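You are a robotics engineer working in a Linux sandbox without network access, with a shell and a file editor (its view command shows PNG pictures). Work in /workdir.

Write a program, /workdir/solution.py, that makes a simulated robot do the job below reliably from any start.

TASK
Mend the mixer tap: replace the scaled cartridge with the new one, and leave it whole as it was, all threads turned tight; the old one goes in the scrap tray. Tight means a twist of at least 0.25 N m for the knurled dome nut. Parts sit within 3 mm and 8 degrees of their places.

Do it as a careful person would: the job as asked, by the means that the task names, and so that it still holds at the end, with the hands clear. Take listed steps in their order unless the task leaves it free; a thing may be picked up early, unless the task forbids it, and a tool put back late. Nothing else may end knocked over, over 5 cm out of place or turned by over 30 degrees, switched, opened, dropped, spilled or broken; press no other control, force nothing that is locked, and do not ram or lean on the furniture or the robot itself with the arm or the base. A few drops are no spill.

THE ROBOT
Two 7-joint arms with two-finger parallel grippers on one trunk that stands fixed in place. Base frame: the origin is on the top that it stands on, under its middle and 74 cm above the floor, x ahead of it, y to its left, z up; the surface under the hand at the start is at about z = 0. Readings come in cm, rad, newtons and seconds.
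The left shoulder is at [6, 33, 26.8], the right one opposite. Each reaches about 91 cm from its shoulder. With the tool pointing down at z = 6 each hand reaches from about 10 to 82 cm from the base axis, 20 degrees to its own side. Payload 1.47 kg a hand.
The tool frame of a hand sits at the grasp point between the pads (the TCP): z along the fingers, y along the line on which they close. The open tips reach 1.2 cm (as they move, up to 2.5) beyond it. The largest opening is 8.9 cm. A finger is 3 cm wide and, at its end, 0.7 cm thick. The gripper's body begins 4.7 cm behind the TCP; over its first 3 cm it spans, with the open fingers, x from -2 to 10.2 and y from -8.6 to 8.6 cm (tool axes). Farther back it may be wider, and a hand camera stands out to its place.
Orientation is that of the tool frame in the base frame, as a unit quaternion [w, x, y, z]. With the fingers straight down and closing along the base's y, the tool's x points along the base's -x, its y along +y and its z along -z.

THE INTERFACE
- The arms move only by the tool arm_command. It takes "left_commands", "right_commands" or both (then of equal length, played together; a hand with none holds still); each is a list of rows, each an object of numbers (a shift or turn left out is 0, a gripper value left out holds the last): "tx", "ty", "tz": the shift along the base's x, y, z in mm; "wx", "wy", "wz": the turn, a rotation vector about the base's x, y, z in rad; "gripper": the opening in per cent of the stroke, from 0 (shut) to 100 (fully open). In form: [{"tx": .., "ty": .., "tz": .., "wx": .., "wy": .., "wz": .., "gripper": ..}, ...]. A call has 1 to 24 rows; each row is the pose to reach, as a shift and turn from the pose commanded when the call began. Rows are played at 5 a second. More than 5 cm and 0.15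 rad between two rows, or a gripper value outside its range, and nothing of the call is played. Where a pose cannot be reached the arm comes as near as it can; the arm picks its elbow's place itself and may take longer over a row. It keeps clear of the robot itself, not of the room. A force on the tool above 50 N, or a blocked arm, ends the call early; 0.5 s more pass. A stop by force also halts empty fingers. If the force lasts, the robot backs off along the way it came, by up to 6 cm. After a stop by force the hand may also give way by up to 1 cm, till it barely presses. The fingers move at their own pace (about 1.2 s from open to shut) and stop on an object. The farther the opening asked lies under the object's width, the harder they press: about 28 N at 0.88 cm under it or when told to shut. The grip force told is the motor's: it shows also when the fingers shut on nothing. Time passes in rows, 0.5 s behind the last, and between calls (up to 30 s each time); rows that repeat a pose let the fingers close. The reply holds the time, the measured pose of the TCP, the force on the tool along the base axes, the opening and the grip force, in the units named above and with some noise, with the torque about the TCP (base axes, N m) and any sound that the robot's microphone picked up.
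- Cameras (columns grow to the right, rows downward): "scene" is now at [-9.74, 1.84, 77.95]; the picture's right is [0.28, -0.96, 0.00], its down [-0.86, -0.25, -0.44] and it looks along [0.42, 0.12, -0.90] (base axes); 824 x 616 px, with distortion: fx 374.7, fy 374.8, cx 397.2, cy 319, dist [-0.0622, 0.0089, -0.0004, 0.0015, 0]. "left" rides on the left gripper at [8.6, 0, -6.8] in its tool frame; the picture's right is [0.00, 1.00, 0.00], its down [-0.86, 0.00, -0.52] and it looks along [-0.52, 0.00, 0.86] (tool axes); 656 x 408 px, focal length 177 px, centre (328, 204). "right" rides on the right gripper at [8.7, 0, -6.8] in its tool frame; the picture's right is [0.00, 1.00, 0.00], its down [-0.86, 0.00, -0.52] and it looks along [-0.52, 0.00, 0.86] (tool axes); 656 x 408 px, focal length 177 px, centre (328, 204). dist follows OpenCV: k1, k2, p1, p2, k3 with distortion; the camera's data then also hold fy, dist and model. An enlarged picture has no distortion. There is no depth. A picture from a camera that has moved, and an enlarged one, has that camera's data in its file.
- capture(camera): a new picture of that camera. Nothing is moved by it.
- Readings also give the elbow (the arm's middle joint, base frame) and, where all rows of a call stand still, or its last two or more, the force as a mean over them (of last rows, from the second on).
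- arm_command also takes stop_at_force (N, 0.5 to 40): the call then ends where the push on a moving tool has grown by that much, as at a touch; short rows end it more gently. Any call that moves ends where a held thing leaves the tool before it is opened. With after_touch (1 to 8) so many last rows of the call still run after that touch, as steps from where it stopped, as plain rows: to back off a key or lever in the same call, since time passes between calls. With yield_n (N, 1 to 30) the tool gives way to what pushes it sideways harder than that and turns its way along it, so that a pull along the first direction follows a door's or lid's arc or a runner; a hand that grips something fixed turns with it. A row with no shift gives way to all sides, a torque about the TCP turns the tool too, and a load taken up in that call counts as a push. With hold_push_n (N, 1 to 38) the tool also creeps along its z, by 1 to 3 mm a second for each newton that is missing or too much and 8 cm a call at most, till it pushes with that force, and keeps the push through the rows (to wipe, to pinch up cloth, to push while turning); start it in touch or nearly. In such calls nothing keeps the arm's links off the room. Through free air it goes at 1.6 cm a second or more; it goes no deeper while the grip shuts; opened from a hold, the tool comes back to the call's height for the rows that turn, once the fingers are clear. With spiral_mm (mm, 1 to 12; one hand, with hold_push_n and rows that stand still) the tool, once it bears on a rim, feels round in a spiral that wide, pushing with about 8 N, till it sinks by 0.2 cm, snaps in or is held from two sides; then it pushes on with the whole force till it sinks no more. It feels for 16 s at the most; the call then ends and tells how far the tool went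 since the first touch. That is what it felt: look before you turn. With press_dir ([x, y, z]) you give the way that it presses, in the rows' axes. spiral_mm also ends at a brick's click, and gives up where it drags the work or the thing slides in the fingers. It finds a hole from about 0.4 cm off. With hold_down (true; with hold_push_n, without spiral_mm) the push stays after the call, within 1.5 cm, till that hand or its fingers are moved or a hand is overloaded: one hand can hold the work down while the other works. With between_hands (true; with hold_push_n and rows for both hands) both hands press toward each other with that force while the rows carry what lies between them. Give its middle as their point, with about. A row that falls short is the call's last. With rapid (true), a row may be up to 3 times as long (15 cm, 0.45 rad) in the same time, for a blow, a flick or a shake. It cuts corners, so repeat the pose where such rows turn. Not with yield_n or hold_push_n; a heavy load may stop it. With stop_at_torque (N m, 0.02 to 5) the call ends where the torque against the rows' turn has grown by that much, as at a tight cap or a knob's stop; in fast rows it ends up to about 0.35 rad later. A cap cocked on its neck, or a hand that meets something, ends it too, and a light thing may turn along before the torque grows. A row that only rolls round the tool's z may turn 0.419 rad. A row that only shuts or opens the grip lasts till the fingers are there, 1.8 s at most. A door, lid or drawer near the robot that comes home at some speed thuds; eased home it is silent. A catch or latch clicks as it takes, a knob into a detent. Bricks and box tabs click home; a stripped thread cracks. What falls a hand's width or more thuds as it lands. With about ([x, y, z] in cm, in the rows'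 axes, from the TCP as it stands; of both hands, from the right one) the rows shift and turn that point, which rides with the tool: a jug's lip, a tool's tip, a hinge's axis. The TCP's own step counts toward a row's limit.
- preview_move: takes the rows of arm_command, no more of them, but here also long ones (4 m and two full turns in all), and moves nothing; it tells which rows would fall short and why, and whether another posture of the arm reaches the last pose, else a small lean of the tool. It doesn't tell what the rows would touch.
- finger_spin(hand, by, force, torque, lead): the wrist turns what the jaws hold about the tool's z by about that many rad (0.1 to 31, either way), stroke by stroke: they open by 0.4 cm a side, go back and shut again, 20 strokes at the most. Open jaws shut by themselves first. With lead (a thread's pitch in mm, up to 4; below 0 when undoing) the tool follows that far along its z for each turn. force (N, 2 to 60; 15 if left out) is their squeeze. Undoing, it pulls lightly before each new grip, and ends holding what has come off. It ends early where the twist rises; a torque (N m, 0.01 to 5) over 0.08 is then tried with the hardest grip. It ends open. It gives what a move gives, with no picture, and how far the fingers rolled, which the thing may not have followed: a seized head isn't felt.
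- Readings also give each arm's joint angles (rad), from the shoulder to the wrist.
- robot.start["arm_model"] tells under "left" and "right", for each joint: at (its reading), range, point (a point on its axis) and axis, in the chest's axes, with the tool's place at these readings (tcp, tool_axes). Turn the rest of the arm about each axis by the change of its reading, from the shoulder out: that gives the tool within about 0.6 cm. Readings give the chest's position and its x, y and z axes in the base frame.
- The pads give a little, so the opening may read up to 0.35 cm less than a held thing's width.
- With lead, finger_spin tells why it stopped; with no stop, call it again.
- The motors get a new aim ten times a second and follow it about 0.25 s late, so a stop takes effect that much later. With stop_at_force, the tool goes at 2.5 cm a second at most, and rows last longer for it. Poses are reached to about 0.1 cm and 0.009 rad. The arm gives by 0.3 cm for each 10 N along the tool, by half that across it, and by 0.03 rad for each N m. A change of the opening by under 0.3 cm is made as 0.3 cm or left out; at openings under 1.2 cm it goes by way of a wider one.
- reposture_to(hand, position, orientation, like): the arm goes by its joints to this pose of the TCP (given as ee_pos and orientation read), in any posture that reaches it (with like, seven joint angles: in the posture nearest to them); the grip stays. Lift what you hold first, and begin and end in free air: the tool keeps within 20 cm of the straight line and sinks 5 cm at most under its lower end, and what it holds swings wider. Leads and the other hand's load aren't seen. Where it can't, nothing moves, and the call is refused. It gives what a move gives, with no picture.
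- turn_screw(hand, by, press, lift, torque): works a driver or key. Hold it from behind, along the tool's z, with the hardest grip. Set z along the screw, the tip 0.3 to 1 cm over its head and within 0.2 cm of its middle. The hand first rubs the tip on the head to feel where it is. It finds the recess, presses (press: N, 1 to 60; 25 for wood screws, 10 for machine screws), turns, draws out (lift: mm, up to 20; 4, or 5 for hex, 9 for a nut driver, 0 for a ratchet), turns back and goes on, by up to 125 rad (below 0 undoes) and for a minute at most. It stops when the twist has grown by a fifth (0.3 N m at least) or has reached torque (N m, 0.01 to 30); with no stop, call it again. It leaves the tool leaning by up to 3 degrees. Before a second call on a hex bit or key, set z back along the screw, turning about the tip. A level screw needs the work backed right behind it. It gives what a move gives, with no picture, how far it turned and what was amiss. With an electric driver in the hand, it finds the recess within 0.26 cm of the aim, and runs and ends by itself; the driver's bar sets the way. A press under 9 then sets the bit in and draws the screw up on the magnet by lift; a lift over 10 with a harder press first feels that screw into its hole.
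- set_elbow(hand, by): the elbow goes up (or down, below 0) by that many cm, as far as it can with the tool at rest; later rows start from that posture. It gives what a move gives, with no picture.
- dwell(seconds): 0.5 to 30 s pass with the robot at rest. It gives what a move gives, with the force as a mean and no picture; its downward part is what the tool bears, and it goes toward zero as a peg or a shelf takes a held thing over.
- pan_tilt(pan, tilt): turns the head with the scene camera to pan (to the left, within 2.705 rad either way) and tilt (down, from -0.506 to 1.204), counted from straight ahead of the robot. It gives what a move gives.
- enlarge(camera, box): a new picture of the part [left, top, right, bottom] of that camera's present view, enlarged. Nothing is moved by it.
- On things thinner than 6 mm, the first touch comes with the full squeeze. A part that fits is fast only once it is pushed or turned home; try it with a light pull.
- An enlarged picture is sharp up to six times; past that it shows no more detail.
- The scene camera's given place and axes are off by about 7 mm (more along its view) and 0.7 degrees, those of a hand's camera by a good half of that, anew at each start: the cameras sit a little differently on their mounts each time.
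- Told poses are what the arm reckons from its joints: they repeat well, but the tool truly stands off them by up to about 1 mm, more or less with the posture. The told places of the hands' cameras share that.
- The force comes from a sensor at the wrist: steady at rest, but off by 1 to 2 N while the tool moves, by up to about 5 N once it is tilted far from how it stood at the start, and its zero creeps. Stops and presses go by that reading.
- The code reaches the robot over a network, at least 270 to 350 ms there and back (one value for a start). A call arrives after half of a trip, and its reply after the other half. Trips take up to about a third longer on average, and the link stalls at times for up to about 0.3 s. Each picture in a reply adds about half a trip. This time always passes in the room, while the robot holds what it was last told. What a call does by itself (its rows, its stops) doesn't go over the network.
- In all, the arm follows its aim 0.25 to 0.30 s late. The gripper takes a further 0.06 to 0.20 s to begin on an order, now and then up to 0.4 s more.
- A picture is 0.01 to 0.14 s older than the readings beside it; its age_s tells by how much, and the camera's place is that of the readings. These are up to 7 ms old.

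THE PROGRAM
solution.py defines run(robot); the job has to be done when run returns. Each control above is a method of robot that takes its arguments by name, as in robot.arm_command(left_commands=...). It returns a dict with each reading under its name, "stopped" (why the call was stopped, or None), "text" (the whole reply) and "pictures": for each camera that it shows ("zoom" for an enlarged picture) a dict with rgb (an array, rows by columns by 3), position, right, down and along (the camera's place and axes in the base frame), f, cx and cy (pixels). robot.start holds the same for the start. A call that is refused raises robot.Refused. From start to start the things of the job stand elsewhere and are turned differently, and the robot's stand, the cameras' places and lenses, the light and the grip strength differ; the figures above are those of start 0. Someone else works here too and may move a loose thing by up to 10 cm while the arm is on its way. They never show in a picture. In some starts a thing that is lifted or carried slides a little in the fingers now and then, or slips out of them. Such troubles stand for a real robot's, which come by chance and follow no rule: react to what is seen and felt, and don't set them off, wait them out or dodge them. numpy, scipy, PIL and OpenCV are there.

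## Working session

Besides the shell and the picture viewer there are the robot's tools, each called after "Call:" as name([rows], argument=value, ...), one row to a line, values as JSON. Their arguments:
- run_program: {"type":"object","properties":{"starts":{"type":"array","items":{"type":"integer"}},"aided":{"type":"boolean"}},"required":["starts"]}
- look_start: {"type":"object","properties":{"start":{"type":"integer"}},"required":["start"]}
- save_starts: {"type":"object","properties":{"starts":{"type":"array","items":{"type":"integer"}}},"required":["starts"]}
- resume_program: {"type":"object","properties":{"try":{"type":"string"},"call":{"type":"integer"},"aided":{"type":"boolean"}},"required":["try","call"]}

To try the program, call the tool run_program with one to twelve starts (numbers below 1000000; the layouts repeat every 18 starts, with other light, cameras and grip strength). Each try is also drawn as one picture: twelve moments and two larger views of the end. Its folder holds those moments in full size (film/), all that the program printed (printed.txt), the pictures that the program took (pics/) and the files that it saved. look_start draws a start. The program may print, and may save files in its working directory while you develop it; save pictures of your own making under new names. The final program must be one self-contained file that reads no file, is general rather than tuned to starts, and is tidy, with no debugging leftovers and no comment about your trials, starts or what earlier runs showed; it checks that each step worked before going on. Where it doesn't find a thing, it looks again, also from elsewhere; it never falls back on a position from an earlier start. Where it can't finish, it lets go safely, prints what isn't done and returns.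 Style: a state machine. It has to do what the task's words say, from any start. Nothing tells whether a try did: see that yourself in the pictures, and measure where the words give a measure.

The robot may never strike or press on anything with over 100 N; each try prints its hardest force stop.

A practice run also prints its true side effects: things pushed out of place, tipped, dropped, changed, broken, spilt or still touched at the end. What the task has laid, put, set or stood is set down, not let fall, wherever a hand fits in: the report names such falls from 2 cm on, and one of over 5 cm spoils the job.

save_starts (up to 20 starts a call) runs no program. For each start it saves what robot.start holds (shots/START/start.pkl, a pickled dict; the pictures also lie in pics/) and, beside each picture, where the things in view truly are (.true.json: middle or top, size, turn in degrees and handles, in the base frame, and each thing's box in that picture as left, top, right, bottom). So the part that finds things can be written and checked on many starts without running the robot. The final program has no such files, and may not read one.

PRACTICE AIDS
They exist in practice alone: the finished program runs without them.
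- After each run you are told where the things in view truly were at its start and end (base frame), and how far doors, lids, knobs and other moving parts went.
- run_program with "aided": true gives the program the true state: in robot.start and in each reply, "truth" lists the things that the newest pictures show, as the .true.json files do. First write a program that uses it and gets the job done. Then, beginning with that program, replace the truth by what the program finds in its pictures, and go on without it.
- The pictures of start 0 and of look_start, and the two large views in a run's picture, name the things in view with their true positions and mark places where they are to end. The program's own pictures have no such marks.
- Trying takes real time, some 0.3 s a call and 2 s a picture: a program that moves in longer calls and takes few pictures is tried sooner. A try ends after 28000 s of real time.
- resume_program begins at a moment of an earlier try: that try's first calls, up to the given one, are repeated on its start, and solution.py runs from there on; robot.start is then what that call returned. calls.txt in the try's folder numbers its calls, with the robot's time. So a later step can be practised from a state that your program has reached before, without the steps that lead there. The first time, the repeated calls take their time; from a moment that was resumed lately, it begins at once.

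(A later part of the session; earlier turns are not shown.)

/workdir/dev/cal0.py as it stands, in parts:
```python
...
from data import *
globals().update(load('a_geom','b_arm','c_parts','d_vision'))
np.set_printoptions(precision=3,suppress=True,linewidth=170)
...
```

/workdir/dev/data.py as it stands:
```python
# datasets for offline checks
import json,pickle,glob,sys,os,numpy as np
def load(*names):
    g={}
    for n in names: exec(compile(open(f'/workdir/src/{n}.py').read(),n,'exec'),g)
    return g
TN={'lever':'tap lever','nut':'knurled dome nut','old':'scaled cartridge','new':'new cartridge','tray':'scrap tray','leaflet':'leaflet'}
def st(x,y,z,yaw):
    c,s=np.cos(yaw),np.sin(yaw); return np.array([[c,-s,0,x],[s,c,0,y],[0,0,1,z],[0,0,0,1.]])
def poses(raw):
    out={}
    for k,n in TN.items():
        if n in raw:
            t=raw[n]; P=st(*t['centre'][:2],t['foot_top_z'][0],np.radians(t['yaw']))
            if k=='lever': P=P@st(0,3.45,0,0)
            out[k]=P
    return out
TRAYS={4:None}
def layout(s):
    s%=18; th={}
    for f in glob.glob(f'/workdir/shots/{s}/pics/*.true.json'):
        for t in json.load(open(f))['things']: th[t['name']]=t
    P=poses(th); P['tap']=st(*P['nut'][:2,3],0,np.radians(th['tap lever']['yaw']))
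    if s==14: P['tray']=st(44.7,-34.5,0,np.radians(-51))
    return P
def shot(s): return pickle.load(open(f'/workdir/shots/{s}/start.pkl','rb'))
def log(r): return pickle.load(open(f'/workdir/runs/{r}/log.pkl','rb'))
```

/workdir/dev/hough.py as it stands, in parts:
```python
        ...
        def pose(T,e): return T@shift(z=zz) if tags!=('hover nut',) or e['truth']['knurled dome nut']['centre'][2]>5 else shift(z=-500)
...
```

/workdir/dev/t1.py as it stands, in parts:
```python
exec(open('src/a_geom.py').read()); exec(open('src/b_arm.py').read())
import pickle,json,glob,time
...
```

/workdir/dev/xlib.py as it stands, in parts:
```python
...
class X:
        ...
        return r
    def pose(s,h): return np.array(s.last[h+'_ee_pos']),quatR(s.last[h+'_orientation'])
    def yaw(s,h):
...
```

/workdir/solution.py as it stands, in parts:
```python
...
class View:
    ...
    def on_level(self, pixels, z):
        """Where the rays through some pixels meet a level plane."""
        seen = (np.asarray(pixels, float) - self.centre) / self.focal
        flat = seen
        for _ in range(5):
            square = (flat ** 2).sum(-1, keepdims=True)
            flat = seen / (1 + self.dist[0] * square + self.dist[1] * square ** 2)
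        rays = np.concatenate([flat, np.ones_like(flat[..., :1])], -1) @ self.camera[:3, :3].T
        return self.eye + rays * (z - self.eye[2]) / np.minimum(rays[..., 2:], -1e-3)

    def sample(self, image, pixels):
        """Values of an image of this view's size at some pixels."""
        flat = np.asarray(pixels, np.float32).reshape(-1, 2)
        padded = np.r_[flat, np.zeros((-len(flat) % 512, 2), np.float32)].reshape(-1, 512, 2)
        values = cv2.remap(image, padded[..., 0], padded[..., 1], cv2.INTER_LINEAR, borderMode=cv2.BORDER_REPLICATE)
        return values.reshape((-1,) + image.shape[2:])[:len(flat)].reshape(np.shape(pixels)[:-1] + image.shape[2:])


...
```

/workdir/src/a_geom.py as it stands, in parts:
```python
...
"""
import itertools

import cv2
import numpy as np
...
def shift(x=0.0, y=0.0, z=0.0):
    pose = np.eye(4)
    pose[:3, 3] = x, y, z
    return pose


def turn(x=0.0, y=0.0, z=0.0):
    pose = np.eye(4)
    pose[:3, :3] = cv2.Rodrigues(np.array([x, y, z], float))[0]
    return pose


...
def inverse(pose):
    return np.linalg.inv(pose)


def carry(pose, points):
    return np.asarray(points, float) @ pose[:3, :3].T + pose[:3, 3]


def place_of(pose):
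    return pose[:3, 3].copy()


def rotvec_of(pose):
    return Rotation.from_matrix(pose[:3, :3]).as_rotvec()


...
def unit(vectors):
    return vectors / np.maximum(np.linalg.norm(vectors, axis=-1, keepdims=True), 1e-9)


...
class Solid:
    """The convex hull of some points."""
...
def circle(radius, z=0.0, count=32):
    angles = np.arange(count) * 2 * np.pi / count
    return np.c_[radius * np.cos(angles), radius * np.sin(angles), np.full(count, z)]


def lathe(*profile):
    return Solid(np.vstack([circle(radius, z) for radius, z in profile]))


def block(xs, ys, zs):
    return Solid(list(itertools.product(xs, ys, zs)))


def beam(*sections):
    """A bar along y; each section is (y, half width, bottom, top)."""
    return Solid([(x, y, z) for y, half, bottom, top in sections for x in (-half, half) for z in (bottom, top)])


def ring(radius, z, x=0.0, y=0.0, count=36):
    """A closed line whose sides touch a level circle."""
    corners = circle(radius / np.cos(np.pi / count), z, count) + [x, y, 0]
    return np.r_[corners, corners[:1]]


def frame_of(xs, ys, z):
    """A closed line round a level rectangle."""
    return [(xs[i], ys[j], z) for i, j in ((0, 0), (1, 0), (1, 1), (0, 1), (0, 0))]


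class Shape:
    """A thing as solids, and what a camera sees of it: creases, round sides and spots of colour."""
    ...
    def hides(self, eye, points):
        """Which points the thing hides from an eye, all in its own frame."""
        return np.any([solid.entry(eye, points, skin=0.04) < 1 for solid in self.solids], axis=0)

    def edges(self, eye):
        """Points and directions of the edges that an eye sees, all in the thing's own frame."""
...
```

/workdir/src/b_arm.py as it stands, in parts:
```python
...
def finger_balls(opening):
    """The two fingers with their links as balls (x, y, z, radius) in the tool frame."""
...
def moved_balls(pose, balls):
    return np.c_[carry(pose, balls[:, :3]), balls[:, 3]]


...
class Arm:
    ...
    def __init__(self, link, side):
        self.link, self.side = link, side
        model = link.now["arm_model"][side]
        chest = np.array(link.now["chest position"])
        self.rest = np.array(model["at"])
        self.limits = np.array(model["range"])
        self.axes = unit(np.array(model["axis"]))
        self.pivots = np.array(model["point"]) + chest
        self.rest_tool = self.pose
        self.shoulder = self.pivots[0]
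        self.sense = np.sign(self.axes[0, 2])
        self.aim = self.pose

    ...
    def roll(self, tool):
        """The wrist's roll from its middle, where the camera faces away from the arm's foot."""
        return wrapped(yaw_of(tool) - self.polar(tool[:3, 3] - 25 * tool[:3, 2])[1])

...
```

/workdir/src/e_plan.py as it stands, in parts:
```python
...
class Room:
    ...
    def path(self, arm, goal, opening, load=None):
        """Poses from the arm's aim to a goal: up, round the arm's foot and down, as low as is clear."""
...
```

View /workdir/dev/m.png

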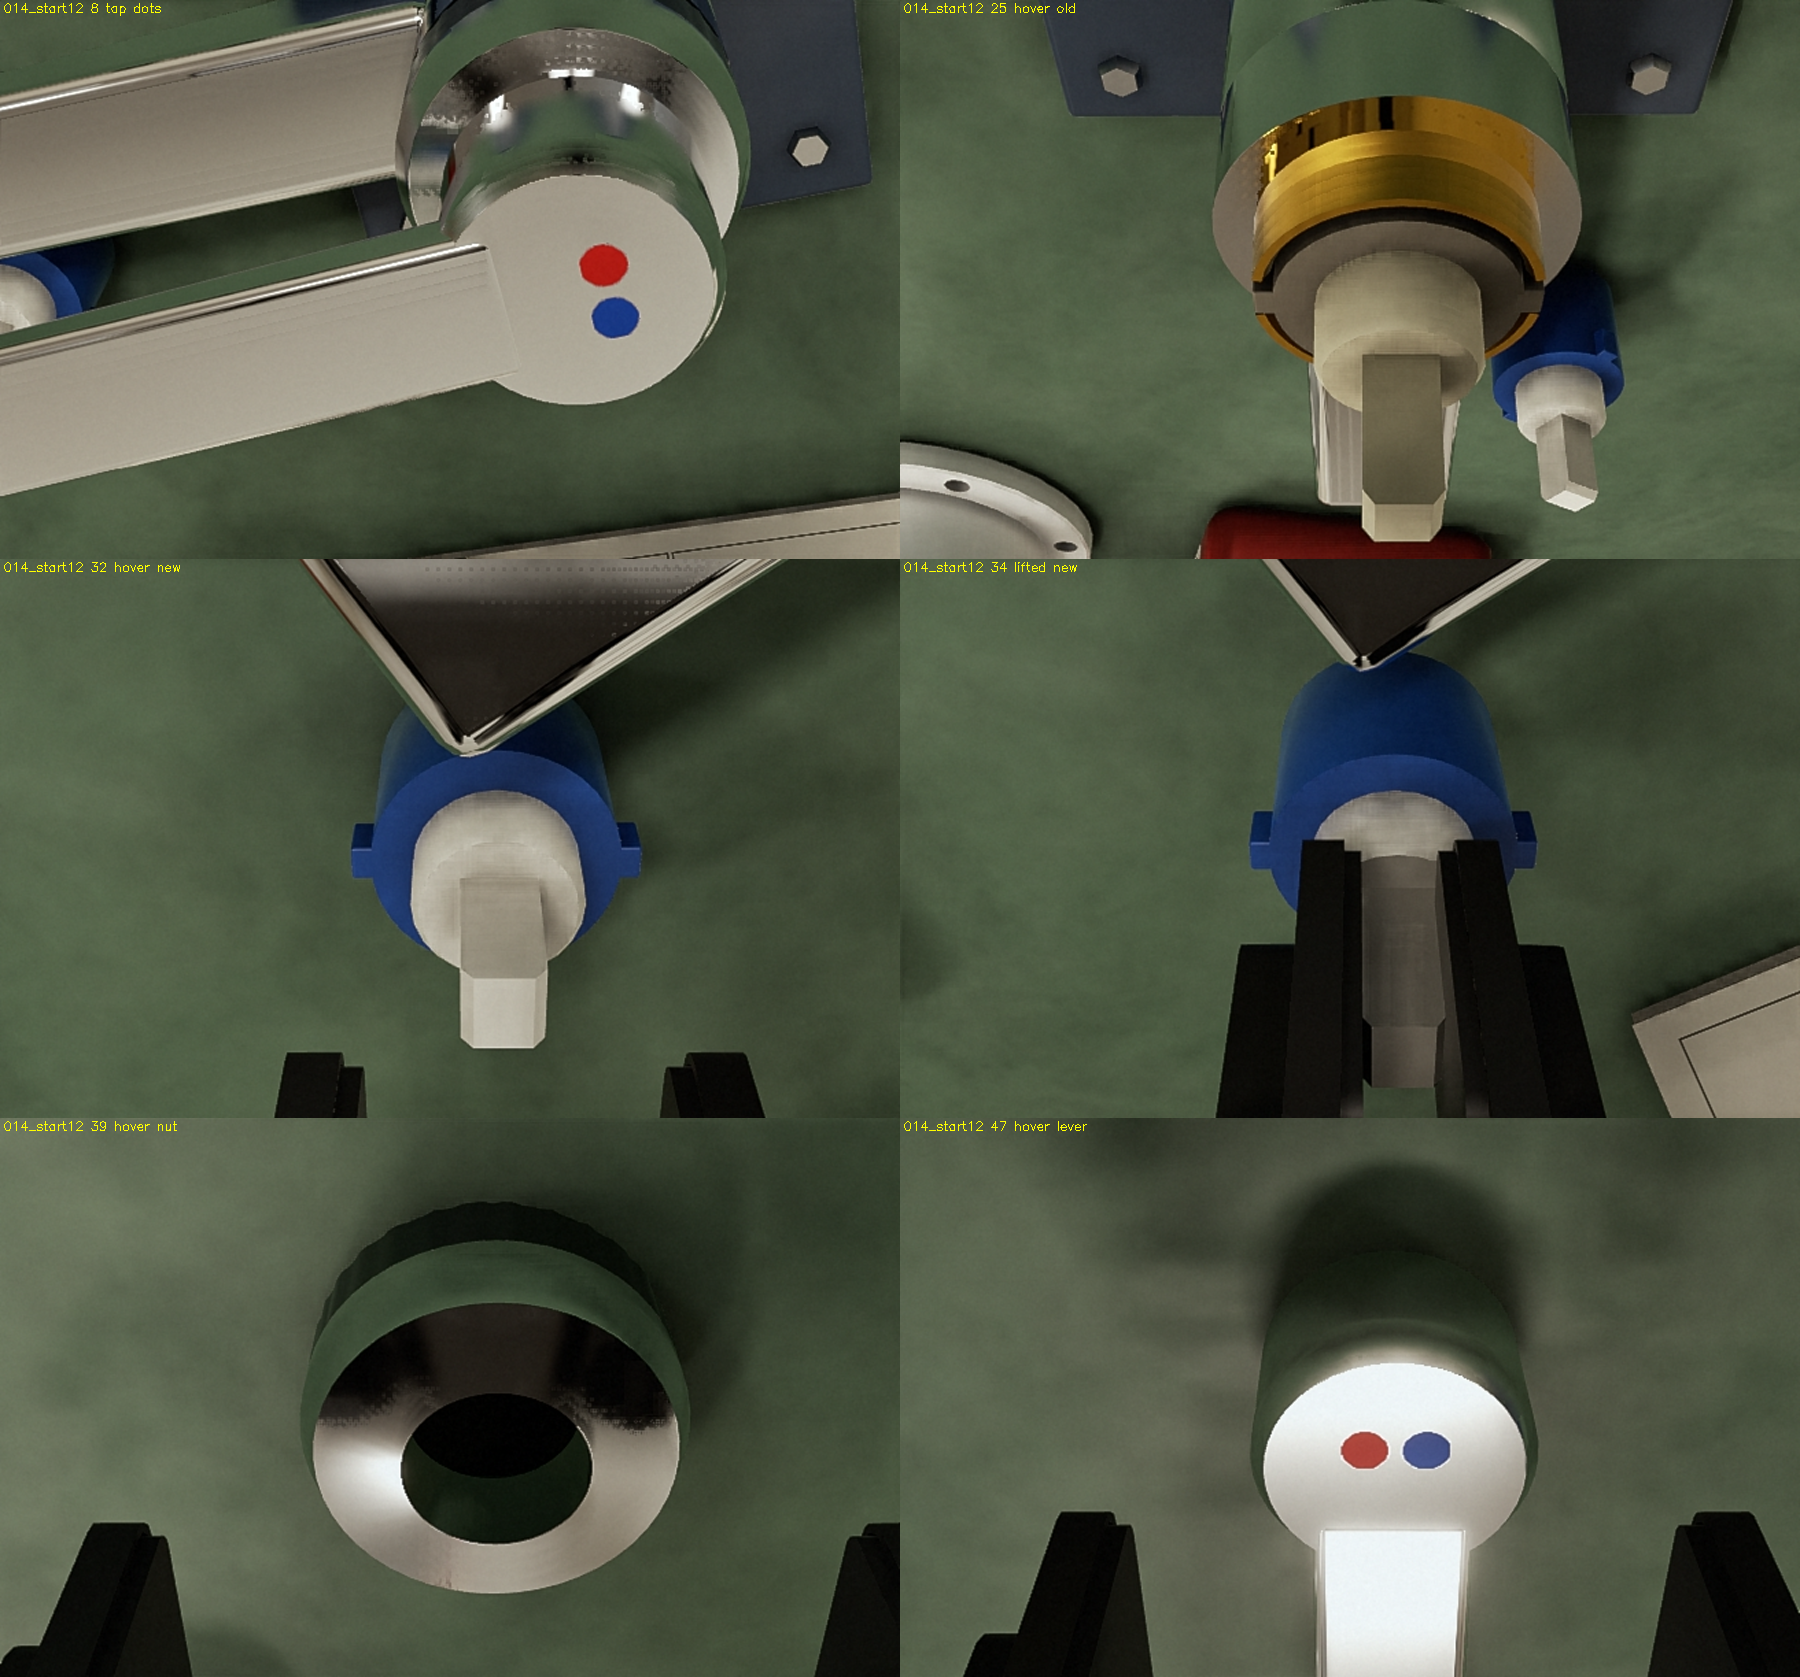

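```bash
cd /workdir && cp -r src dev/src_v0 && python3 - <<'E'
s=open('src/a_geom.py').read()
s=s.replace('import itertools\n','import itertools\nfrom functools import cached_property\n')
s=s.replace('''def block(xs, ys, zs):
    return Solid(list(itertools.product(xs, ys, zs)))
''','''def grid(xs, ys, zs):
    return np.array(list(itertools.product(xs, ys, zs)), float)


def block(xs, ys, zs):
    return Solid(grid(xs, ys, zs))
''')
open('src/a_geom.py','w').write(s)
E
cat > src/c_parts.py <<'E'


# ---------------------------------------------------------------- the things of the job

def tap_shape():
    bolts = [ring(0.41, 1.3, x, y, count=12) for x in (-5.6, 5.6) for y in (-4.6, 4.6)]
    spout = [(-1.5, -3, 7.15), (-1.5, -12.2, 7.25), (1.5, -12.2, 7.25), (1.5, -3, 7.15)]
    plate = np.r_[grid((-6, -4.3, 4.3, 6), (-3, -1, 1, 3), [1]), grid((-4, -2, 0, 2, 4), (-5, 5), [1])]
    around = np.r_[grid((-8.5, 8.5), (-5, 0, 5), [0]), grid((-5, 0, 5), (-7.5, 7.5), [0])]
    return Shape([block((-7, 7), (-6, 6), (0, 1)), lathe((2.65, 1), (2.65, 9.5)), lathe((2.05, 9.5), (2.05, 10.7)),
                  beam((-2, 1.55, 5.2, 7.35), (-12.35, 1.55, 5.2, 7.45))],
                 bolts + [frame_of((-6.98, 6.98), (-5.98, 5.98), 0.97), spout, ring(2.65, 9.52), ring(2.04, 10.7)],
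                 spots=[("navy", plate), ("green", around), ("bare", grid([0], np.arange(-11.5, -3.5), [7.45]))],
                 spacing=0.7)


def lever_shape():
    def on_handle(x, y, depth):
        return x, y, 2.6 - 0.1 * y - depth

    rims = [[on_handle(x, y, depth) for x, y in ((-1.08, -1.5), (-1.08, -8.7), (1.08, -8.7), (1.08, -1.5))]
            for depth in (0.18, 0.6)]
    faces = [on_handle(0, y, depth) for y in np.arange(-8, -2.0) for depth in (0, 0.7)]
    return Shape([lathe((1.9, 0), (1.9, 2.25), (1.69, 2.6)), beam((-0.95, 1.1, 2.05, 2.66), (-8.75, 1.1, 2.8, 3.44))],
                 [ring(1.69, 2.6), ring(1.9, 0, count=18), ring(0.27, 2.64, -0.4, 0.4, 12), ring(0.27, 2.64, 0.4, 0.4, 12)]
                 + rims, [(1.9, 0.3, 2.2)], [("bare", np.r_[faces, circle(1.2, 2.6, 6), circle(1.3, 0, 6)])], 0.45)


def nut_shape():
    return Shape([lathe((2.62, 0), (2.62, 1.75), (2.39, 2.32), (1.22, 2.6))],
                 [ring(1.22, 2.6), ring(2.39, 2.32, count=48), ring(2.62, 1.1), ring(2.62, 0), ring(2.1, 0)],
                 [(2.62, 0, 1.75)], [("bare", np.r_[circle(1.8, 2.47, 12), circle(2.35, 0, 12)])])


def cartridge_shape(colour):
    square = [(-0.5, -0.5), (0.5, -0.5), (0.5, 0.5), (-0.5, 0.5)]
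    stem = [[(x, y, 4.3), (x, y, 6.3)] for x, y in square] + [frame_of((-0.36, 0.36), (-0.5, 0.5), 6.5)]
    lugs = [[(side * x, y, z) for x, y in ((1.75, -0.21), (2.02, -0.21), (2.02, 0.21), (1.75, 0.21))]
            for side in (-1, 1) for z in (2.55, 3.1)]
    lugs += [[(x, y, 2.55), (x, y, 3.1)] for x in (-2.02, 2.02) for y in (-0.21, 0.21)]
    body = np.r_[circle(1.76, 0.8, 8), circle(1.76, 2.0, 8), circle(1.45, 3.2, 8), circle(1.0, 0, 4)]
    return Shape([lathe((1.76, 0), (1.76, 3.2)), lathe((1.15, 3.2), (1.15, 4.1), (1.04, 4.3)),
                  Solid(np.r_[grid((-0.5, 0.5), (-0.5, 0.5), (4.3, 6.3)), grid((-0.36, 0.36), (-0.5, 0.5), [6.5])]),
                  block((-2.02, 2.02), (-0.21, 0.21), (2.55, 3.1))],
                 [ring(1.76, 0), ring(1.76, 3.2), ring(1.15, 3.2), ring(1.12, 4.2, count=24)] + stem + lugs,
                 [(1.76, 0, 3.2), (1.15, 3.2, 4.1)],
                 [(colour, body), ("pale", np.r_[circle(1.15, 3.8, 6), circle(0.5, 5.5, 4), circle(0.2, 6.5, 3)])], 0.25)


def tray_shape():
    around = np.r_[grid((-7.7, 7.7), (-4, 0, 4), [0]), grid((-4, 0, 4), (-6.7, 6.7), [0])]
    sides = [[(x, -4.3, 3), (x, 4.3, 3)] for x in (-6.5, 6.5)] + [[(-5.3, y, 3), (5.3, y, 3)] for y in (-5.5, 5.5)]
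    return Shape([block((-6.5, 6.5), (-5.5, 5.5), (0, 3))], sides,
                 spots=[("red", grid((-5.6, -2, 2, 5.6), (-4.6, -1.5, 1.5, 4.6), [3])), ("green", around)], spacing=0.8)


def leaflet_shape():
    def on_face(spots):
        return np.array([(u, -9.65 + 0.494 * v, 0.87 * v) for u, v in spots])

    border = on_face([(-21, 0), (21, 0), (21, 30.45), (-21, 30.45), (-21, 0)])
    paper = on_face([(u, v) for u in (-20, -7, 7, 20) for v in (1, 7, 13.5, 20, 26)] + [(0, 29), (10, 29), (19, 29)])
    print_ = on_face([(-17, 18), (-12, 18), (-4, 4), (1, 4), (9.5, 3.5), (9.5, 9.5), (13, 3.5), (13, 9.5)])
    return Shape([Solid([(x, y, z) for x in (-21, 21) for y, z in ((-9.65, 0), (5.4, 26.5), (9.65, 0))])], [border],
                 spots=[("pale", paper), ("dark", print_), ("green", grid(np.arange(-20, 21, 5), [-12.5], [0]))],
                 spacing=2.0)


SHAPES = {"tap": tap_shape(), "lever": lever_shape(), "nut": nut_shape(), "old": cartridge_shape("bare"),
          "new": cartridge_shape("blue"), "tray": tray_shape(), "leaflet": leaflet_shape()}
PARTS = ("lever", "nut", "old", "new")
NAMES = {"lever": "lever", "nut": "dome nut", "old": "scaled cartridge", "new": "new cartridge",
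         "tap": "tap", "tray": "scrap tray", "leaflet": "leaflet"}
SEAT_HEIGHT = {"lever": 12.4, "nut": 9.6, "old": 7.7, "new": 7.7}
TRAY_FLOOR = 0.4
CAMERA_MAST = [block((-10, 8), (-2.5, 2.5), (7, 11)), lathe((5.5, 0), (5.5, 8)),
               Solid(np.r_[circle(2.5, 10) - [3, 0, 0], circle(3.0, 70) - [10, 0, 0]])]
E
cat > src/d_vision.py <<'E'


# ---------------------------------------------------------------- pictures

COLOURS = ("green", "bare", "red", "blue", "navy", "pale", "dark")
DIRECTIONS = 8


def ramp(values, zero, one):
    return np.clip((values - zero) / (one - zero), 0, 1)


class View:
    """A picture with its camera, and the robot as balls where it stood then."""

    def __init__(self, picture, correction=np.eye(4), robot=np.zeros((0, 4))):
        self.rgb, self.robot = picture["rgb"], robot
        self.told = shift(*picture["position"])
        axes = np.c_[picture["right"], picture["down"], picture["along"]]
        self.told[:3, :3] = Rotation.from_matrix(axes).as_matrix()
        self.focal = np.array([picture["f"], picture.get("fy", picture["f"])], float)
        self.centre = np.array([picture["cx"], picture["cy"]]) - 0.5
        self.dist = np.array(picture.get("dist", np.zeros(5)), float)
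        self.size = np.array(self.rgb.shape[1::-1])
        self.correct(correction)

    def correct(self, correction):
        """Moves the camera by what is known of the error of its mount."""
        self.camera = self.told @ correction
        self.eye = place_of(self.camera)

    def project(self, points):
        local = (np.asarray(points, float) - self.eye) @ self.camera[:3, :3]
        flat = np.clip(local[..., :2] / np.maximum(local[..., 2:], 1e-3), -2.5, 2.5)
        square = flat[..., :1] ** 2 + flat[..., 1:] ** 2
        return self.centre + self.focal * flat * (1 + square * (self.dist[0] + square * self.dist[1]))

    def scale(self, point):
        """Pixels per cm at a point."""
        return self.focal[0] / max((point - self.eye) @ self.camera[:3, 2], 3.0)

    def shows(self, pixels, border=0):
        return ((pixels >= border) & (pixels <= self.size - 1 - border)).all(-1)

    def on_level(self, pixels, z):
        """Where the rays through some pixels meet a level plane."""
        seen = (np.asarray(pixels, float) - self.centre) / self.focal
        flat = seen
        for _ in range(5):
            square = (flat ** 2).sum(-1, keepdims=True)
            flat = seen / (1 + square * (self.dist[0] + square * self.dist[1]))
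        rays = np.concatenate([flat, np.ones_like(flat[..., :1])], -1) @ self.camera[:3, :3].T
        return self.eye + rays * (z - self.eye[2]) / np.minimum(rays[..., 2:], -1e-3)

    def sample(self, image, pixels):
        """Values of an image of this view's size at some pixels."""
        flat = np.asarray(pixels, np.float32).reshape(-1, 2)
        padded = np.r_[flat, np.zeros((-len(flat) % 512, 2), np.float32)].reshape(-1, 512, 2)
        values = cv2.remap(image, padded[..., 0], padded[..., 1], cv2.INTER_LINEAR, borderMode=cv2.BORDER_REPLICATE)
        return values.reshape((-1,) + image.shape[2:])[:len(flat)].reshape(np.shape(pixels)[:-1] + image.shape[2:])

    def normals(self, points, tangents):
        """The directions in the picture across some edges."""
        along = unit(self.project(points + 0.01 * tangents) - self.project(points))
        return along[:, ::-1] * [1, -1]

    @cached_property
    def colours(self):
        """How much each pixel has of each colour, with the green mat as the standard of light and tint."""
        red, green, blue = np.log(cv2.GaussianBlur(self.rgb, (0, 0), 0.8).astype(np.float32) + 6).transpose(2, 0, 1)
        leafy, warm = 2 * green - red - blue, red - blue
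        mat = (leafy > 0.27) & (np.abs(warm) < 0.35)
        tint, level = (np.median(warm[mat]), np.median(green[mat])) if mat.mean() > 0.01 else (0.0, 4.6)
        warm, light = warm - tint, green - level
        grassy = ramp(leafy, 0.16, 0.28) * ramp(np.abs(warm), 0.4, 0.25)
        return {"green": grassy, "bare": 1 - grassy, "red": ramp(-leafy, 0.4, 0.7) * ramp(warm, 0.5, 0.8),
                "blue": ramp(-warm, 0.5, 0.8),
                "navy": ramp(-warm, 0.08, 0.2) * ramp(-warm, 0.9, 0.7) * ramp(leafy, 0.25, 0.12) * ramp(light, 0.4, 0.1),
                "pale": ramp(np.abs(leafy), 0.22, 0.12) * ramp(np.abs(warm), 0.4, 0.25) * ramp(light, -0.3, 0.1),
                "dark": (1 - grassy) * ramp(light, 0.2, -0.2)}

    @cached_property
    def gradients(self):
        """The products of the picture's gradients, in units of a faint edge."""
        smooth = cv2.GaussianBlur(np.log(self.rgb.astype(np.float32) + 25), (0, 0), 1.0)
        across, down = cv2.Sobel(smooth, -1, 1, 0) / 8, cv2.Sobel(smooth, -1, 0, 1) / 8
        products = np.dstack([(across * across).sum(2), (across * down).sum(2), (down * down).sum(2)])
        return products / (0.02 + 2 * np.sqrt(np.median(products[..., 0] + products[..., 2]))) ** 2


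def contrast(products, normals):
    """How clear an edge across some normals is, from 0 to 1."""
    x, y = normals[..., 0], normals[..., 1]
    across = products[..., 0] * x * x + 2 * products[..., 1] * x * y + products[..., 2] * y * y
    along = products[..., 0] + products[..., 2] - across
    strength = np.maximum(np.sqrt(np.maximum(across, 0)) - 1.5 * np.sqrt(np.maximum(along, 0)), 0)
    return strength / (strength + 1)


def moved(pose, motion, frame):
    """A pose after a small shift and turn along the axes of a frame."""
    return frame @ shift(*motion[:3]) @ turn(*motion[3:]) @ inverse(frame) @ pose


class Trace:
    """The edges of a thing that a view should show, and what the picture has within some reach of them."""

    def __init__(self, view, shape, pose, hidden, reach):
        points, tangents = shape.edges(carry(inverse(pose), view.eye))
        placed = carry(pose, points)
        seen = view.shows(view.project(placed), 4) & ~hidden(view, placed)
        self.view, self.points = view, points[seen]
        self.pixels = view.project(placed[seen])
        self.normals = view.normals(placed[seen], tangents[seen] @ pose[:3, :3].T)
        self.scale = view.scale(carry(pose, shape.middle))
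        self.half = int(np.clip(np.ceil(2 * reach * self.scale), 6, 240))
        self.ladder = 0.5 * np.arange(-self.half, self.half + 1)
        self.strength = np.zeros((0, len(self.ladder)))
        if seen.any():
            rungs = self.pixels[:, None] + self.ladder[:, None] * self.normals[:, None]
            self.strength = contrast(view.sample(view.gradients, rungs), self.normals[:, None])

    def offsets(self, pose):
        """How many pixels across themselves the edges move when the thing has another pose."""
        return ((self.view.project(carry(pose, self.points)) - self.pixels) * self.normals).sum(1)

    def agreement(self, offsets, slack):
        """The sum of the contrast met with each column of offsets."""
        width = max(1.0, 2 * slack * self.scale)
        near = ndimage.gaussian_filter1d(ndimage.maximum_filter1d(self.strength, 2 * int(width / 2) + 1), width / 2)
        rungs = np.clip(np.round(2 * offsets).astype(int) + self.half, 0, 2 * self.half)
        return np.take_along_axis(near, rungs, 1).sum(0)

    def nearest(self, offsets, slack):
        """The offsets and contrasts of the best edges near some offsets."""
        width = max(1.2, slack * self.scale)
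        crests = np.where(self.strength >= ndimage.maximum_filter1d(self.strength, 3), self.strength, 0)
        merit = crests * np.exp(-0.5 * ((self.ladder - offsets[:, None]) / width) ** 2)
        return self.ladder[merit.argmax(1)], merit.max(1)


class Fit:
    """The pose at which a shape's edges best match some views, and the share of them that is then met."""

    def __init__(self, shape, views, pose, spread, hidden, frame=None):
        frame = shift(*carry(pose, shape.middle)) if frame is None else frame
        spread = np.maximum(spread, 1e-4)
        draws = np.random.default_rng(0).normal(size=(6, 1500))
        motion = np.zeros(6)
        reach = 2 * max(spread[:3].max(), spread[3:].max() * shape.radius, 0.05)
        while True:
            now = moved(pose, motion, frame)
            traces = [Trace(view, shape, now, hidden, 1.5 * reach) for view in views]
            self.traces = traces = [trace for trace in traces if len(trace.points)]
            self.pose, self.count, self.support = now, sum(len(trace.points) for trace in traces), 0.0
            if self.count < 12:
                return
            if reach < 0.04:
                break
            rates = [np.column_stack([trace.offsets(moved(pose, motion + step, frame)) / 1e-3
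                                      for step in 1e-3 * np.eye(6)]) for trace in traces]
            stiffness = sum(rate.T @ rate / trace.scale ** 2 for rate, trace in zip(rates, traces)) / self.count
            steps = np.linalg.cholesky(np.linalg.inv(stiffness / (reach / 2.5) ** 2 + np.diag(spread ** -2.0))) @ draws
            merit = sum(trace.agreement(rate @ steps, reach / 6) for rate, trace in zip(rates, traces))
            step = steps[:, np.argmax(merit / self.count - 0.002 * (((motion + steps.T) / spread) ** 2).sum(1))]
            for _ in range(2):
                normal, pull = np.diag(spread ** -2.0), -motion / spread ** 2
                for rate, trace in zip(rates, traces):
                    target, weight = trace.nearest(rate @ step, reach / 6)
                    weight = weight ** 2 / (2.0 + 0.03 * trace.scale) ** 2
                    normal, pull = normal + rate.T @ (weight[:, None] * rate), pull + rate.T @ (weight * target)
                step = np.linalg.solve(normal, pull)
            motion, reach = motion + step, reach / 2.5
        met = [trace.nearest(np.zeros(len(trace.points)), 0.05)[1] for trace in traces]
        self.support = float(ramp(np.concatenate(met), 0.2, 0.5).mean())
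E
cat > dev/vis.py <<'E'
import sys; sys.path.insert(0,'/workdir/dev')
from data import *
globals().update(load('a_geom','b_arm','c_parts','d_vision'))
np.set_printoptions(precision=2,suppress=True,linewidth=190,legacy='1.25')
def tool_of(now,side='right'):
    P=shift(*now[side+'_ee_pos']); P[:3,:3]=Rotation.from_quat(np.roll(now[side+'_orientation'],-1)).as_matrix(); return P
def ball_hides(balls,eye,points):
    d=points-eye; c=balls[:,:3]-eye; t=np.clip(d@c.T/(d*d).sum(1)[:,None],0,1)
    return (((t[...,None]*d[:,None]-c)**2).sum(-1)<balls[:,3]**2).any(1)
def hider(things):
    def hidden(view,pts):
        h=ball_hides(view.robot,view.eye,pts)
        for n,P in things.items(): h|=SHAPES[n].hides(carry(inverse(P),view.eye),carry(inverse(P),pts))
        return h
    return hidden
def draw(view,items,hidden=lambda v,p:np.zeros(len(p),bool),k=1.0,text=''):
    im=cv2.resize(np.ascontiguousarray(view.rgb[...,::-1]),None,fx=k,fy=k,interpolation=cv2.INTER_CUBIC)
    for n,P in items:
        sh=SHAPES[n] if isinstance(n,str) else n
        p,t=sh.edges(carry(inverse(P),view.eye)); p=carry(P,p); t=t@P[:3,:3].T
        if not len(p): continue
        ok=~hidden(view,p)
        for u in view.project(p[ok]): cv2.circle(im,tuple(np.round(((u+.5)*k-.5)*16).astype(int).clip(-30000,30000)),int(16*1.2),(0,255,255),-1,cv2.LINE_AA,4)
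    cv2.putText(im,text,(3,13),cv2.FONT_HERSHEY_SIMPLEX,0.45,(255,0,255),1)
    return im
def sheet(ims,cols,out='/workdir/dev/m.png',w=None):
    w=w or ims[0].shape[1]; ims=[cv2.resize(i,(w,int(w*i.shape[0]/i.shape[1])),interpolation=cv2.INTER_AREA) for i in ims]
    h=max(i.shape[0] for i in ims); ims=[np.pad(i,((0,h-i.shape[0]),(0,0),(0,0))) for i in ims]
    while len(ims)%cols: ims.append(np.zeros_like(ims[0]))
    cv2.imwrite(out,np.vstack([np.hstack(ims[k:k+cols]) for k in range(0,len(ims),cols)]))
E
cat > dev/f1.py <<'E'
from vis import *
import time
cal=pickle.load(open('/workdir/dev/cal0.pkl','rb')); rng=np.random.default_rng(1); ims=[]
for r,(C,T) in cal.items():
    for i,e in enumerate(log(r)):
        w=e['tag'].split()
        if w[0] not in('hover','put','lifted','over','carried','gripped','mounted'): continue
        n=w[1]; tr=poses(e['truth'])
        if n not in tr: continue
        tool=tool_of(e['now']); v=View(e['pic'],C,moved_balls(tool,finger_balls(e['now']['right_grip_width'])))
        P=tr[n]; things={k:p for k,p in tr.items() if k not in(n,'tray')}; things['tap']=T; h=hider(things)
        if w[0] in('hover','put','mounted'):
            fr=None; sp=np.array([.4,.4,.03,0,0,0 if n=='nut' else .1]); 
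            if P[2,3]>5: sp=np.array([.1,.1,.3,0.02,0.02,0 if n=='nut' else .08])
            f0=shift(*carry(P,SHAPES[n].middle))
        else: fr=f0=tool@shift(z=1.3); sp=np.array([.25,.04,.25,0.01,.08,.05 if n=='lever' else 0.0])
        out=[]; t0=time.time()
        for k in range(3):
            f=Fit(SHAPES[n],[v],moved(P,sp*rng.normal(size=6)*(k>0),f0),sp,h,fr); d=inverse(P)@f.pose
            out.append(f"{carry(f.pose,SHAPES[n].middle)-carry(P,SHAPES[n].middle)} {np.degrees(rotvec_of(d)).round(0)} {f.support:.2f}")
        print(r[4:],i,e['tag'],f.count,'|'.join(out),round((time.time()-t0)/3,2))
        if r==sys.argv[1] and w[0] in('hover','over','put'): ims.append(draw(v,[(n,f.pose)],h,text=e['tag']))
sheet(ims,3)
E
cd dev && python3 f1.py 014_start12 | grep 'start12\|start3'
```

```text
start3 9 hover lever 81 [-0.01 -0.03 -0.12] [ 0. -0.  0.] 0.95|[-0.01 -0.   -0.1 ] [ 0. -0.  0.] 0.95|[-0.03 -0.03 -0.18] [1. 0. 0.] 0.97 0.02
start3 10 gripped lever 84 [-0.07 -0.01 -0.17] [ 1. -0. -0.] 0.99|[-0.07 -0.06 -0.21] [ 0. -0. -0.] 1.00|[-0.09  0.06 -0.14] [ 1.  1. -0.] 0.98 0.02
start3 11 lifted lever 85 [-0.07 -0.1  -0.13] [-0. -0. -0.] 0.97|[-0.07 -0.12 -0.15] [ 0. -0. -0.] 0.97|[-0.06 -0.09 -0.16] [ 0. -1. -0.] 0.96 0.02
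start3 12 carried lever 83 [-0.13  0.11 -0.19] [ 0. -0. -1.] 0.95|[-0.08  0.05 -0.13] [ 0. -1.  0.] 0.94|[ 0.02  0.05 -0.2 ] [ 2. -0. -0.] 0.87 0.02
start3 13 put lever 89 [-0.08  0.1  -0.  ] [-0. -0. -0.] 0.92|[-0.07  0.11  0.02] [-0. -0. -1.] 0.91|[-0.09  0.1  -0.02] [-0. -0. -0.] 0.93 0.02
start3 14 hover nut 117 [-0.07 -0.   -0.08] [ 1. -0. -0.] 0.93|[-0.07 -0.   -0.1 ] [ 1. -1. -0.] 0.93|[-0.03  0.04 -0.02] [ 1. -1. -0.] 0.92 0.02
start3 15 gripped nut 113 [-0.1  -0.05 -0.13] [ 1. -1. -0.] 0.84|[-0.09 -0.05 -0.12] [ 1. -0.  0.] 0.82|[-0.04  0.08 -0.01] [ 2. -1. -0.] 0.81 0.02
start3 17 lifted nut 126 [ 0.05  0.07 -0.15] [-0. -0.  0.] 0.85|[ 0.04  0.07 -0.15] [-0. -0. -0.] 0.87|[ 0.05  0.05 -0.14] [ 1. -0.  0.] 0.85 0.02
start3 18 carried nut 128 [-0.1  -0.1  -0.09] [ 0. -0. -0.] 0.86|[-0.09 -0.08 -0.07] [-0. -1. -0.] 0.86|[-0.09 -0.09 -0.07] [ 0. -1. -0.] 0.86 0.02
start3 19 put nut 126 [ 0.    0.01 -0.02] [ 0. -0.  0.] 0.98|[-0.    0.01 -0.02] [ 0. -0.  0.] 0.98|[-0.    0.01 -0.03] [ 0. -0.  0.] 0.98 0.03
start3 20 hover old 72 [-0.04  0.01 -0.1 ] [ 0. -0. -1.] 0.83|[-0.04 -0.02 -0.16] [ 0. -0.  1.] 0.81|[-0.05 -0.13 -0.32] [-2.  0.  1.] 0.64 0.03
start3 21 gripped old 99 [-0.05  0.01 -0.14] [ 1.  0. -0.] 0.72|[-0.06  0.05 -0.06] [-0.  1.  0.] 0.69|[-0.05  0.02 -0.12] [ 1. -0. -0.] 0.73 0.02
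start3 22 lifted old 153 [-0.02 -0.12 -0.21] [-3. -0.  0.] 0.67|[-0.02 -0.1  -0.19] [-3. -0. -0.] 0.67|[-0.03 -0.17 -0.3 ] [-2. -0. -0.] 0.70 0.03
start3 25 carried old 148 [-0.15 -0.08 -0.21] [-3. -0.  0.] 0.74|[-0.17 -0.09 -0.22] [-2. -0.  0.] 0.75|[-0.17 -0.09 -0.24] [-3.  0. -0.] 0.74 0.03
start3 26 put old 183 [ 0.    0.03 -0.  ] [ 0. -0.  0.] 0.80|[-0.01  0.03 -0.03] [ 0. -0. -1.] 0.80|[ 0.    0.03 -0.  ] [ 0. -0. -1.] 0.80 0.03
start3 27 hover new 180 [ 0.    0.01 -0.  ] [-0. -0. -0.] 0.80|[-0.03  0.   -0.05] [ 0.  0. -0.] 0.82|[-0.01  0.01 -0.03] [ 0. -0. -0.] 0.81 0.03
start3 28 gripped new 158 [-0.19 -0.   -0.23] [-1.  0. -0.] 0.75|[-0.14  0.02 -0.15] [-1.  0. -0.] 0.75|[-0.18 -0.   -0.21] [-1. -0.  0.] 0.77 0.02
start3 29 lifted new 155 [-0.21 -0.04 -0.22] [-5.  0. -0.] 0.73|[-0.21 -0.03 -0.2 ] [-4. -0.  0.] 0.73|[-0.24 -0.05 -0.22] [-4.  0. -0.] 0.73 0.02
start3 30 carried new 155 [-0.21  0.06 -0.15] [-4.  0. -0.] 0.74|[-0.2   0.05 -0.17] [-4. -0.  0.] 0.74|[-0.05  0.04 -0.  ] [-6.  1. -0.] 0.72 0.02
start3 31 put new 180 [ 0.02 -0.02 -0.01] [-0. -0.  0.] 0.79|[ 0.02 -0.02 -0.01] [-0. -0. -0.] 0.79|[ 0.05 -0.02  0.02] [-0. -0. -0.] 0.76 0.03
start3 32 hover new 183 [ 0.02 -0.02 -0.01] [-0.  0. -0.] 0.86|[ 0.03 -0.02  0.01] [-0. -0. -1.] 0.84|[-0.01 -0.02 -0.05] [-0.  0.  1.] 0.86 0.03
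start3 33 gripped new 139 [-0.11  0.06 -0.23] [-1.  0. -0.] 0.75|[-0.16  0.06 -0.27] [-2.  1. -0.] 0.73|[-0.11  0.06 -0.2 ] [-3.  0.  0.] 0.70 0.02
start3 34 lifted new 141 [-0.11  0.04 -0.21] [-3.  0. -0.] 0.69|[-0.02  0.01 -0.05] [-3.  1. -0.] 0.67|[ 0.02  0.04 -0.  ] [-4.  0. -0.] 0.68 0.02
start3 35 over new 145 [-0.02 -0.14 -0.16] [-3.  0. -0.] 0.71|[-0.02 -0.14 -0.15] [-3.  0. -0.] 0.70|[-0.02 -0.14 -0.16] [-3.  0. -0.] 0.72 0.02
start3 37 mounted new 132 [-0.03  0.03 -0.17] [1. 0. 0.] 0.84|[-0.03 -0.05 -0.31] [-0.  1.  3.] 0.65|[-0.02  0.04 -0.16] [1. 1. 4.] 0.80 0.02
start3 38 hover nut 126 [-0.02  0.02 -0.02] [ 0. -0.  0.] 0.99|[-0.02  0.02 -0.01] [ 0. -0.  0.] 0.99|[-0.01  0.03 -0.03] [ 0. -0.  0.] 0.99 0.03
start3 39 gripped nut 128 [-0.08 -0.04 -0.13] [-0. -1. -0.] 0.82|[-0.08 -0.04 -0.13] [ 0. -1.  0.] 0.83|[-0.08 -0.04 -0.14] [ 0. -1. -0.] 0.83 0.02
start3 40 lifted nut 126 [-0.07 -0.06 -0.16] [-0. -1.  0.] 0.85|[-0.06 -0.05 -0.14] [-0. -1.  0.] 0.85|[-0.06 -0.05 -0.16] [1. 0. 0.] 0.86 0.02
start3 41 over nut 128 [-0.05 -0.06 -0.17] [ 0. -0.  0.] 0.82|[-0.07 -0.07 -0.19] [-1. -0. -0.] 0.81|[-0.04 -0.05 -0.17] [-1. -1.  0.] 0.82 0.02
start3 45 mounted nut 116 [-0.1  -0.01 -0.1 ] [ 0. -1.  0.] 0.95|[-0.14 -0.07 -0.2 ] [-0. -0. -0.] 0.94|[-0.11 -0.01 -0.1 ] [ 2. -1.  0.] 0.96 0.02
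start12 10 hover lever 82 [-0.02  0.   -0.08] [ 0. -0. -1.] 0.97|[-0.03 -0.06 -0.07] [-1. -1. -1.] 0.96|[-0.01 -0.05 -0.11] [-0.  2. -1.] 0.91 0.03
start12 11 gripped lever 74 [ 0.03 -0.   -0.1 ] [0. 0. 0.] 0.93|[ 0.02 -0.04 -0.13] [ 0. -0. -0.] 0.94|[ 0.03 -0.01 -0.09] [-0.  0.  0.] 0.94 0.02
start12 12 lifted lever 78 [ 0.03 -0.05 -0.16] [ 0. -0.  0.] 0.96|[ 0.03 -0.04 -0.12] [-0. -1. -0.] 0.95|[ 0.03 -0.03 -0.1 ] [-0. -1.  0.] 0.92 0.02
start12 13 carried lever 72 [-0.06 -0.02 -0.06] [ 0. -0.  1.] 0.98|[-0.06 -0.04 -0.03] [-0.  1.  1.] 0.94|[-0.06 -0.01  0.22] [ 9.  0. -0.] 0.37 0.02
start12 15 put lever 85 [ 0.09  0.09 -0.  ] [-0. -0. -1.] 0.88|[ 0.05  0.07 -0.06] [-0. -0. -0.] 0.92|[ 0.06  0.07 -0.04] [-0.  0. -0.] 0.91 0.02
start12 17 hover nut 103 [ 0.03 -0.02 -0.07] [ 1. -0.  0.] 0.95|[ 0.03 -0.03 -0.09] [0. 0. 0.] 0.93|[-0.01 -0.08 -0.15] [-0.  1.  0.] 0.93 0.02
start12 18 gripped nut 116 [ 0.04 -0.03 -0.08] [ 1. -0.  0.] 0.81|[ 0.03 -0.07 -0.12] [ 2.  1. -0.] 0.76|[ 0.02 -0.07 -0.12] [ 1. -0. -0.] 0.82 0.02
start12 20 lifted nut 128 [ 0.09  0.01 -0.13] [ 0. -1. -0.] 0.80|[ 0.08  0.02 -0.13] [ 0. -1. -0.] 0.80|[ 0.1   0.01 -0.14] [-0. -1. -0.] 0.81 0.02
start12 21 carried nut 128 [-0.01 -0.1  -0.09] [-0. -0. -0.] 0.88|[ 0.   -0.09 -0.07] [-0. -1. -0.] 0.87|[ 0.01 -0.1  -0.08] [ 0. -1.  0.] 0.85 0.02
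start12 23 put nut 128 [ 0.06  0.04 -0.01] [ 0. -0.  0.] 0.98|[0.06 0.05 0.02] [ 0. -0.  0.] 0.97|[ 0.05  0.01 -0.05] [ 0. -0.  0.] 0.98 0.03
start12 25 hover old 130 [0.04 0.01 0.02] [0. 0. 0.] 0.82|[0.04 0.09 0.09] [-0.  0. -1.] 0.84|[ 0.04 -0.1  -0.08] [0. 0. 1.] 0.80 0.02
start12 26 gripped old 112 [ 0.07 -0.09 -0.06] [-2. -0.  0.] 0.73|[ 0.07 -0.11 -0.07] [-2. -1.  0.] 0.72|[ 0.05 -0.02 -0.03] [-1. -0.  0.] 0.74 0.03
start12 27 lifted old 152 [ 0.07 -0.24 -0.13] [-5. -0.  0.] 0.66|[ 0.08 -0.21 -0.1 ] [-6. -0.  0.] 0.67|[ 0.07 -0.25  0.08] [ 0.  0. -0.] 0.54 0.03
start12 28 carried old 160 [-0.19  0.18 -0.14] [-5.  0. -0.] 0.72|[-0.19  0.18 -0.15] [-6.  0. -0.] 0.68|[-0.18  0.16 -0.17] [-3.  0. -0.] 0.72 0.03
start12 30 put old 170 [ 0.11  0.02 -0.  ] [-0. -0.  0.] 0.73|[ 0.13 -0.01  0.01] [0. 0. 6.] 0.67|[ 0.1   0.03 -0.02] [-0. -0. -1.] 0.75 0.03
start12 32 hover new 175 [ 0.03  0.03 -0.  ] [ 0. -0.  0.] 0.85|[0.04 0.02 0.  ] [-0.  0.  0.] 0.84|[ 0.04  0.02 -0.02] [0. 0. 1.] 0.85 0.04
start12 33 gripped new 100 [ 0.11 -0.05 -0.21] [ 1. -0.  0.] 0.63|[ 0.12 -0.06 -0.24] [ 2.  0. -0.] 0.64|[ 0.12 -0.04 -0.19] [ 0. -1. -0.] 0.65 0.02
start12 34 lifted new 148 [ 0.14 -0.04 -0.24] [-3. -0. -0.] 0.72|[ 0.11 -0.02 -0.2 ] [-4. -1. -0.] 0.69|[ 0.1   0.01 -0.13] [-3.  1. -0.] 0.72 0.03
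start12 35 over new 142 [ 0.05 -0.16 -0.21] [-3. -0. -0.] 0.70|[ 0.06 -0.24 -0.33] [-2.  0. -0.] 0.72|[ 0.05 -0.21 -0.31] [-2. -0. -0.] 0.72 0.03
start12 37 mounted new 135 [ 0.07  0.01 -0.12] [ 1.  0. -0.] 0.84|[ 0.09 -0.05 -0.25] [ 1. -0.  0.] 0.81|[ 0.07  0.04 -0.03] [-0.  1.  0.] 0.81 0.03
start12 39 hover nut 128 [ 0.05  0.05 -0.02] [ 0. -0.  0.] 0.99|[0.05 0.06 0.  ] [ 0. -0.  0.] 0.99|[ 0.04  0.02 -0.06] [ 0. -0.  0.] 0.99 0.03
start12 40 gripped nut 128 [ 0.03 -0.12 -0.09] [ 0. -1. -0.] 0.85|[ 0.04 -0.13 -0.1 ] [ 1. -0. -0.] 0.84|[ 0.04 -0.12 -0.09] [ 0. -1.  0.] 0.85 0.02
start12 41 lifted nut 128 [ 0.11 -0.03 -0.04] [ 0. -1. -0.] 0.87|[ 0.11 -0.04 -0.05] [ 0. -1. -0.] 0.87|[ 0.1  -0.03 -0.04] [ 1. -0. -0.] 0.86 0.02
start12 42 over nut 128 [ 0.01 -0.02 -0.06] [ 0. -0.  0.] 0.82|[-0.   -0.02 -0.07] [ 1. -0.  0.] 0.81|[ 0.04  0.03 -0.02] [ 1. -1.  0.] 0.82 0.02
start12 45 mounted nut 119 [ 0.06  0.05 -0.05] [-1.  0.  0.] 0.95|[ 0.07  0.03 -0.  ] [-0. -0.  0.] 0.95|[0.07 0.01 0.  ] [-1.  0. -0.] 0.95 0.02
start12 47 hover lever 77 [ 0.03  0.07 -0.  ] [-0. -0. -0.] 0.92|[0.04 0.03 0.  ] [-0. -0.  0.] 0.91|[ 0.01  0.08 -0.04] [-0. -0. -0.] 0.92 0.02
start12 48 gripped lever 80 [-0.05 -0.   -0.13] [ 0. -0.  0.] 1.00|[-0.04  0.02 -0.15] [ 1.  1. -0.] 1.00|[-0.05 -0.01 -0.13] [ 0. -0.  0.] 0.98 0.02
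start12 49 lifted lever 77 [ 0.   -0.06 -0.12] [-0.  0.  0.] 0.96|[-0.01 -0.05 -0.17] [ 0.  0. -0.] 0.98|[-0.01 -0.06 -0.15] [ 0. -0.  0.] 0.97 0.02
start12 50 over lever 78 [ 0.08 -0.06 -0.13] [0. 0. 1.] 0.94|[ 0.04 -0.01 -0.07] [0. 1. 0.] 0.91|[ 0.13 -0.08 -0.13] [ 0. -1.  1.] 0.95 0.02
start12 52 mounted lever 88 [-0.07 -0.05  0.07] [ 0. -0. -2.] 0.95|[-0.14  0.02  0.27] [-1.  1. -3.] 0.87|[-0.07 -0.05  0.04] [ 1.  1. -2.] 0.91 0.03
```

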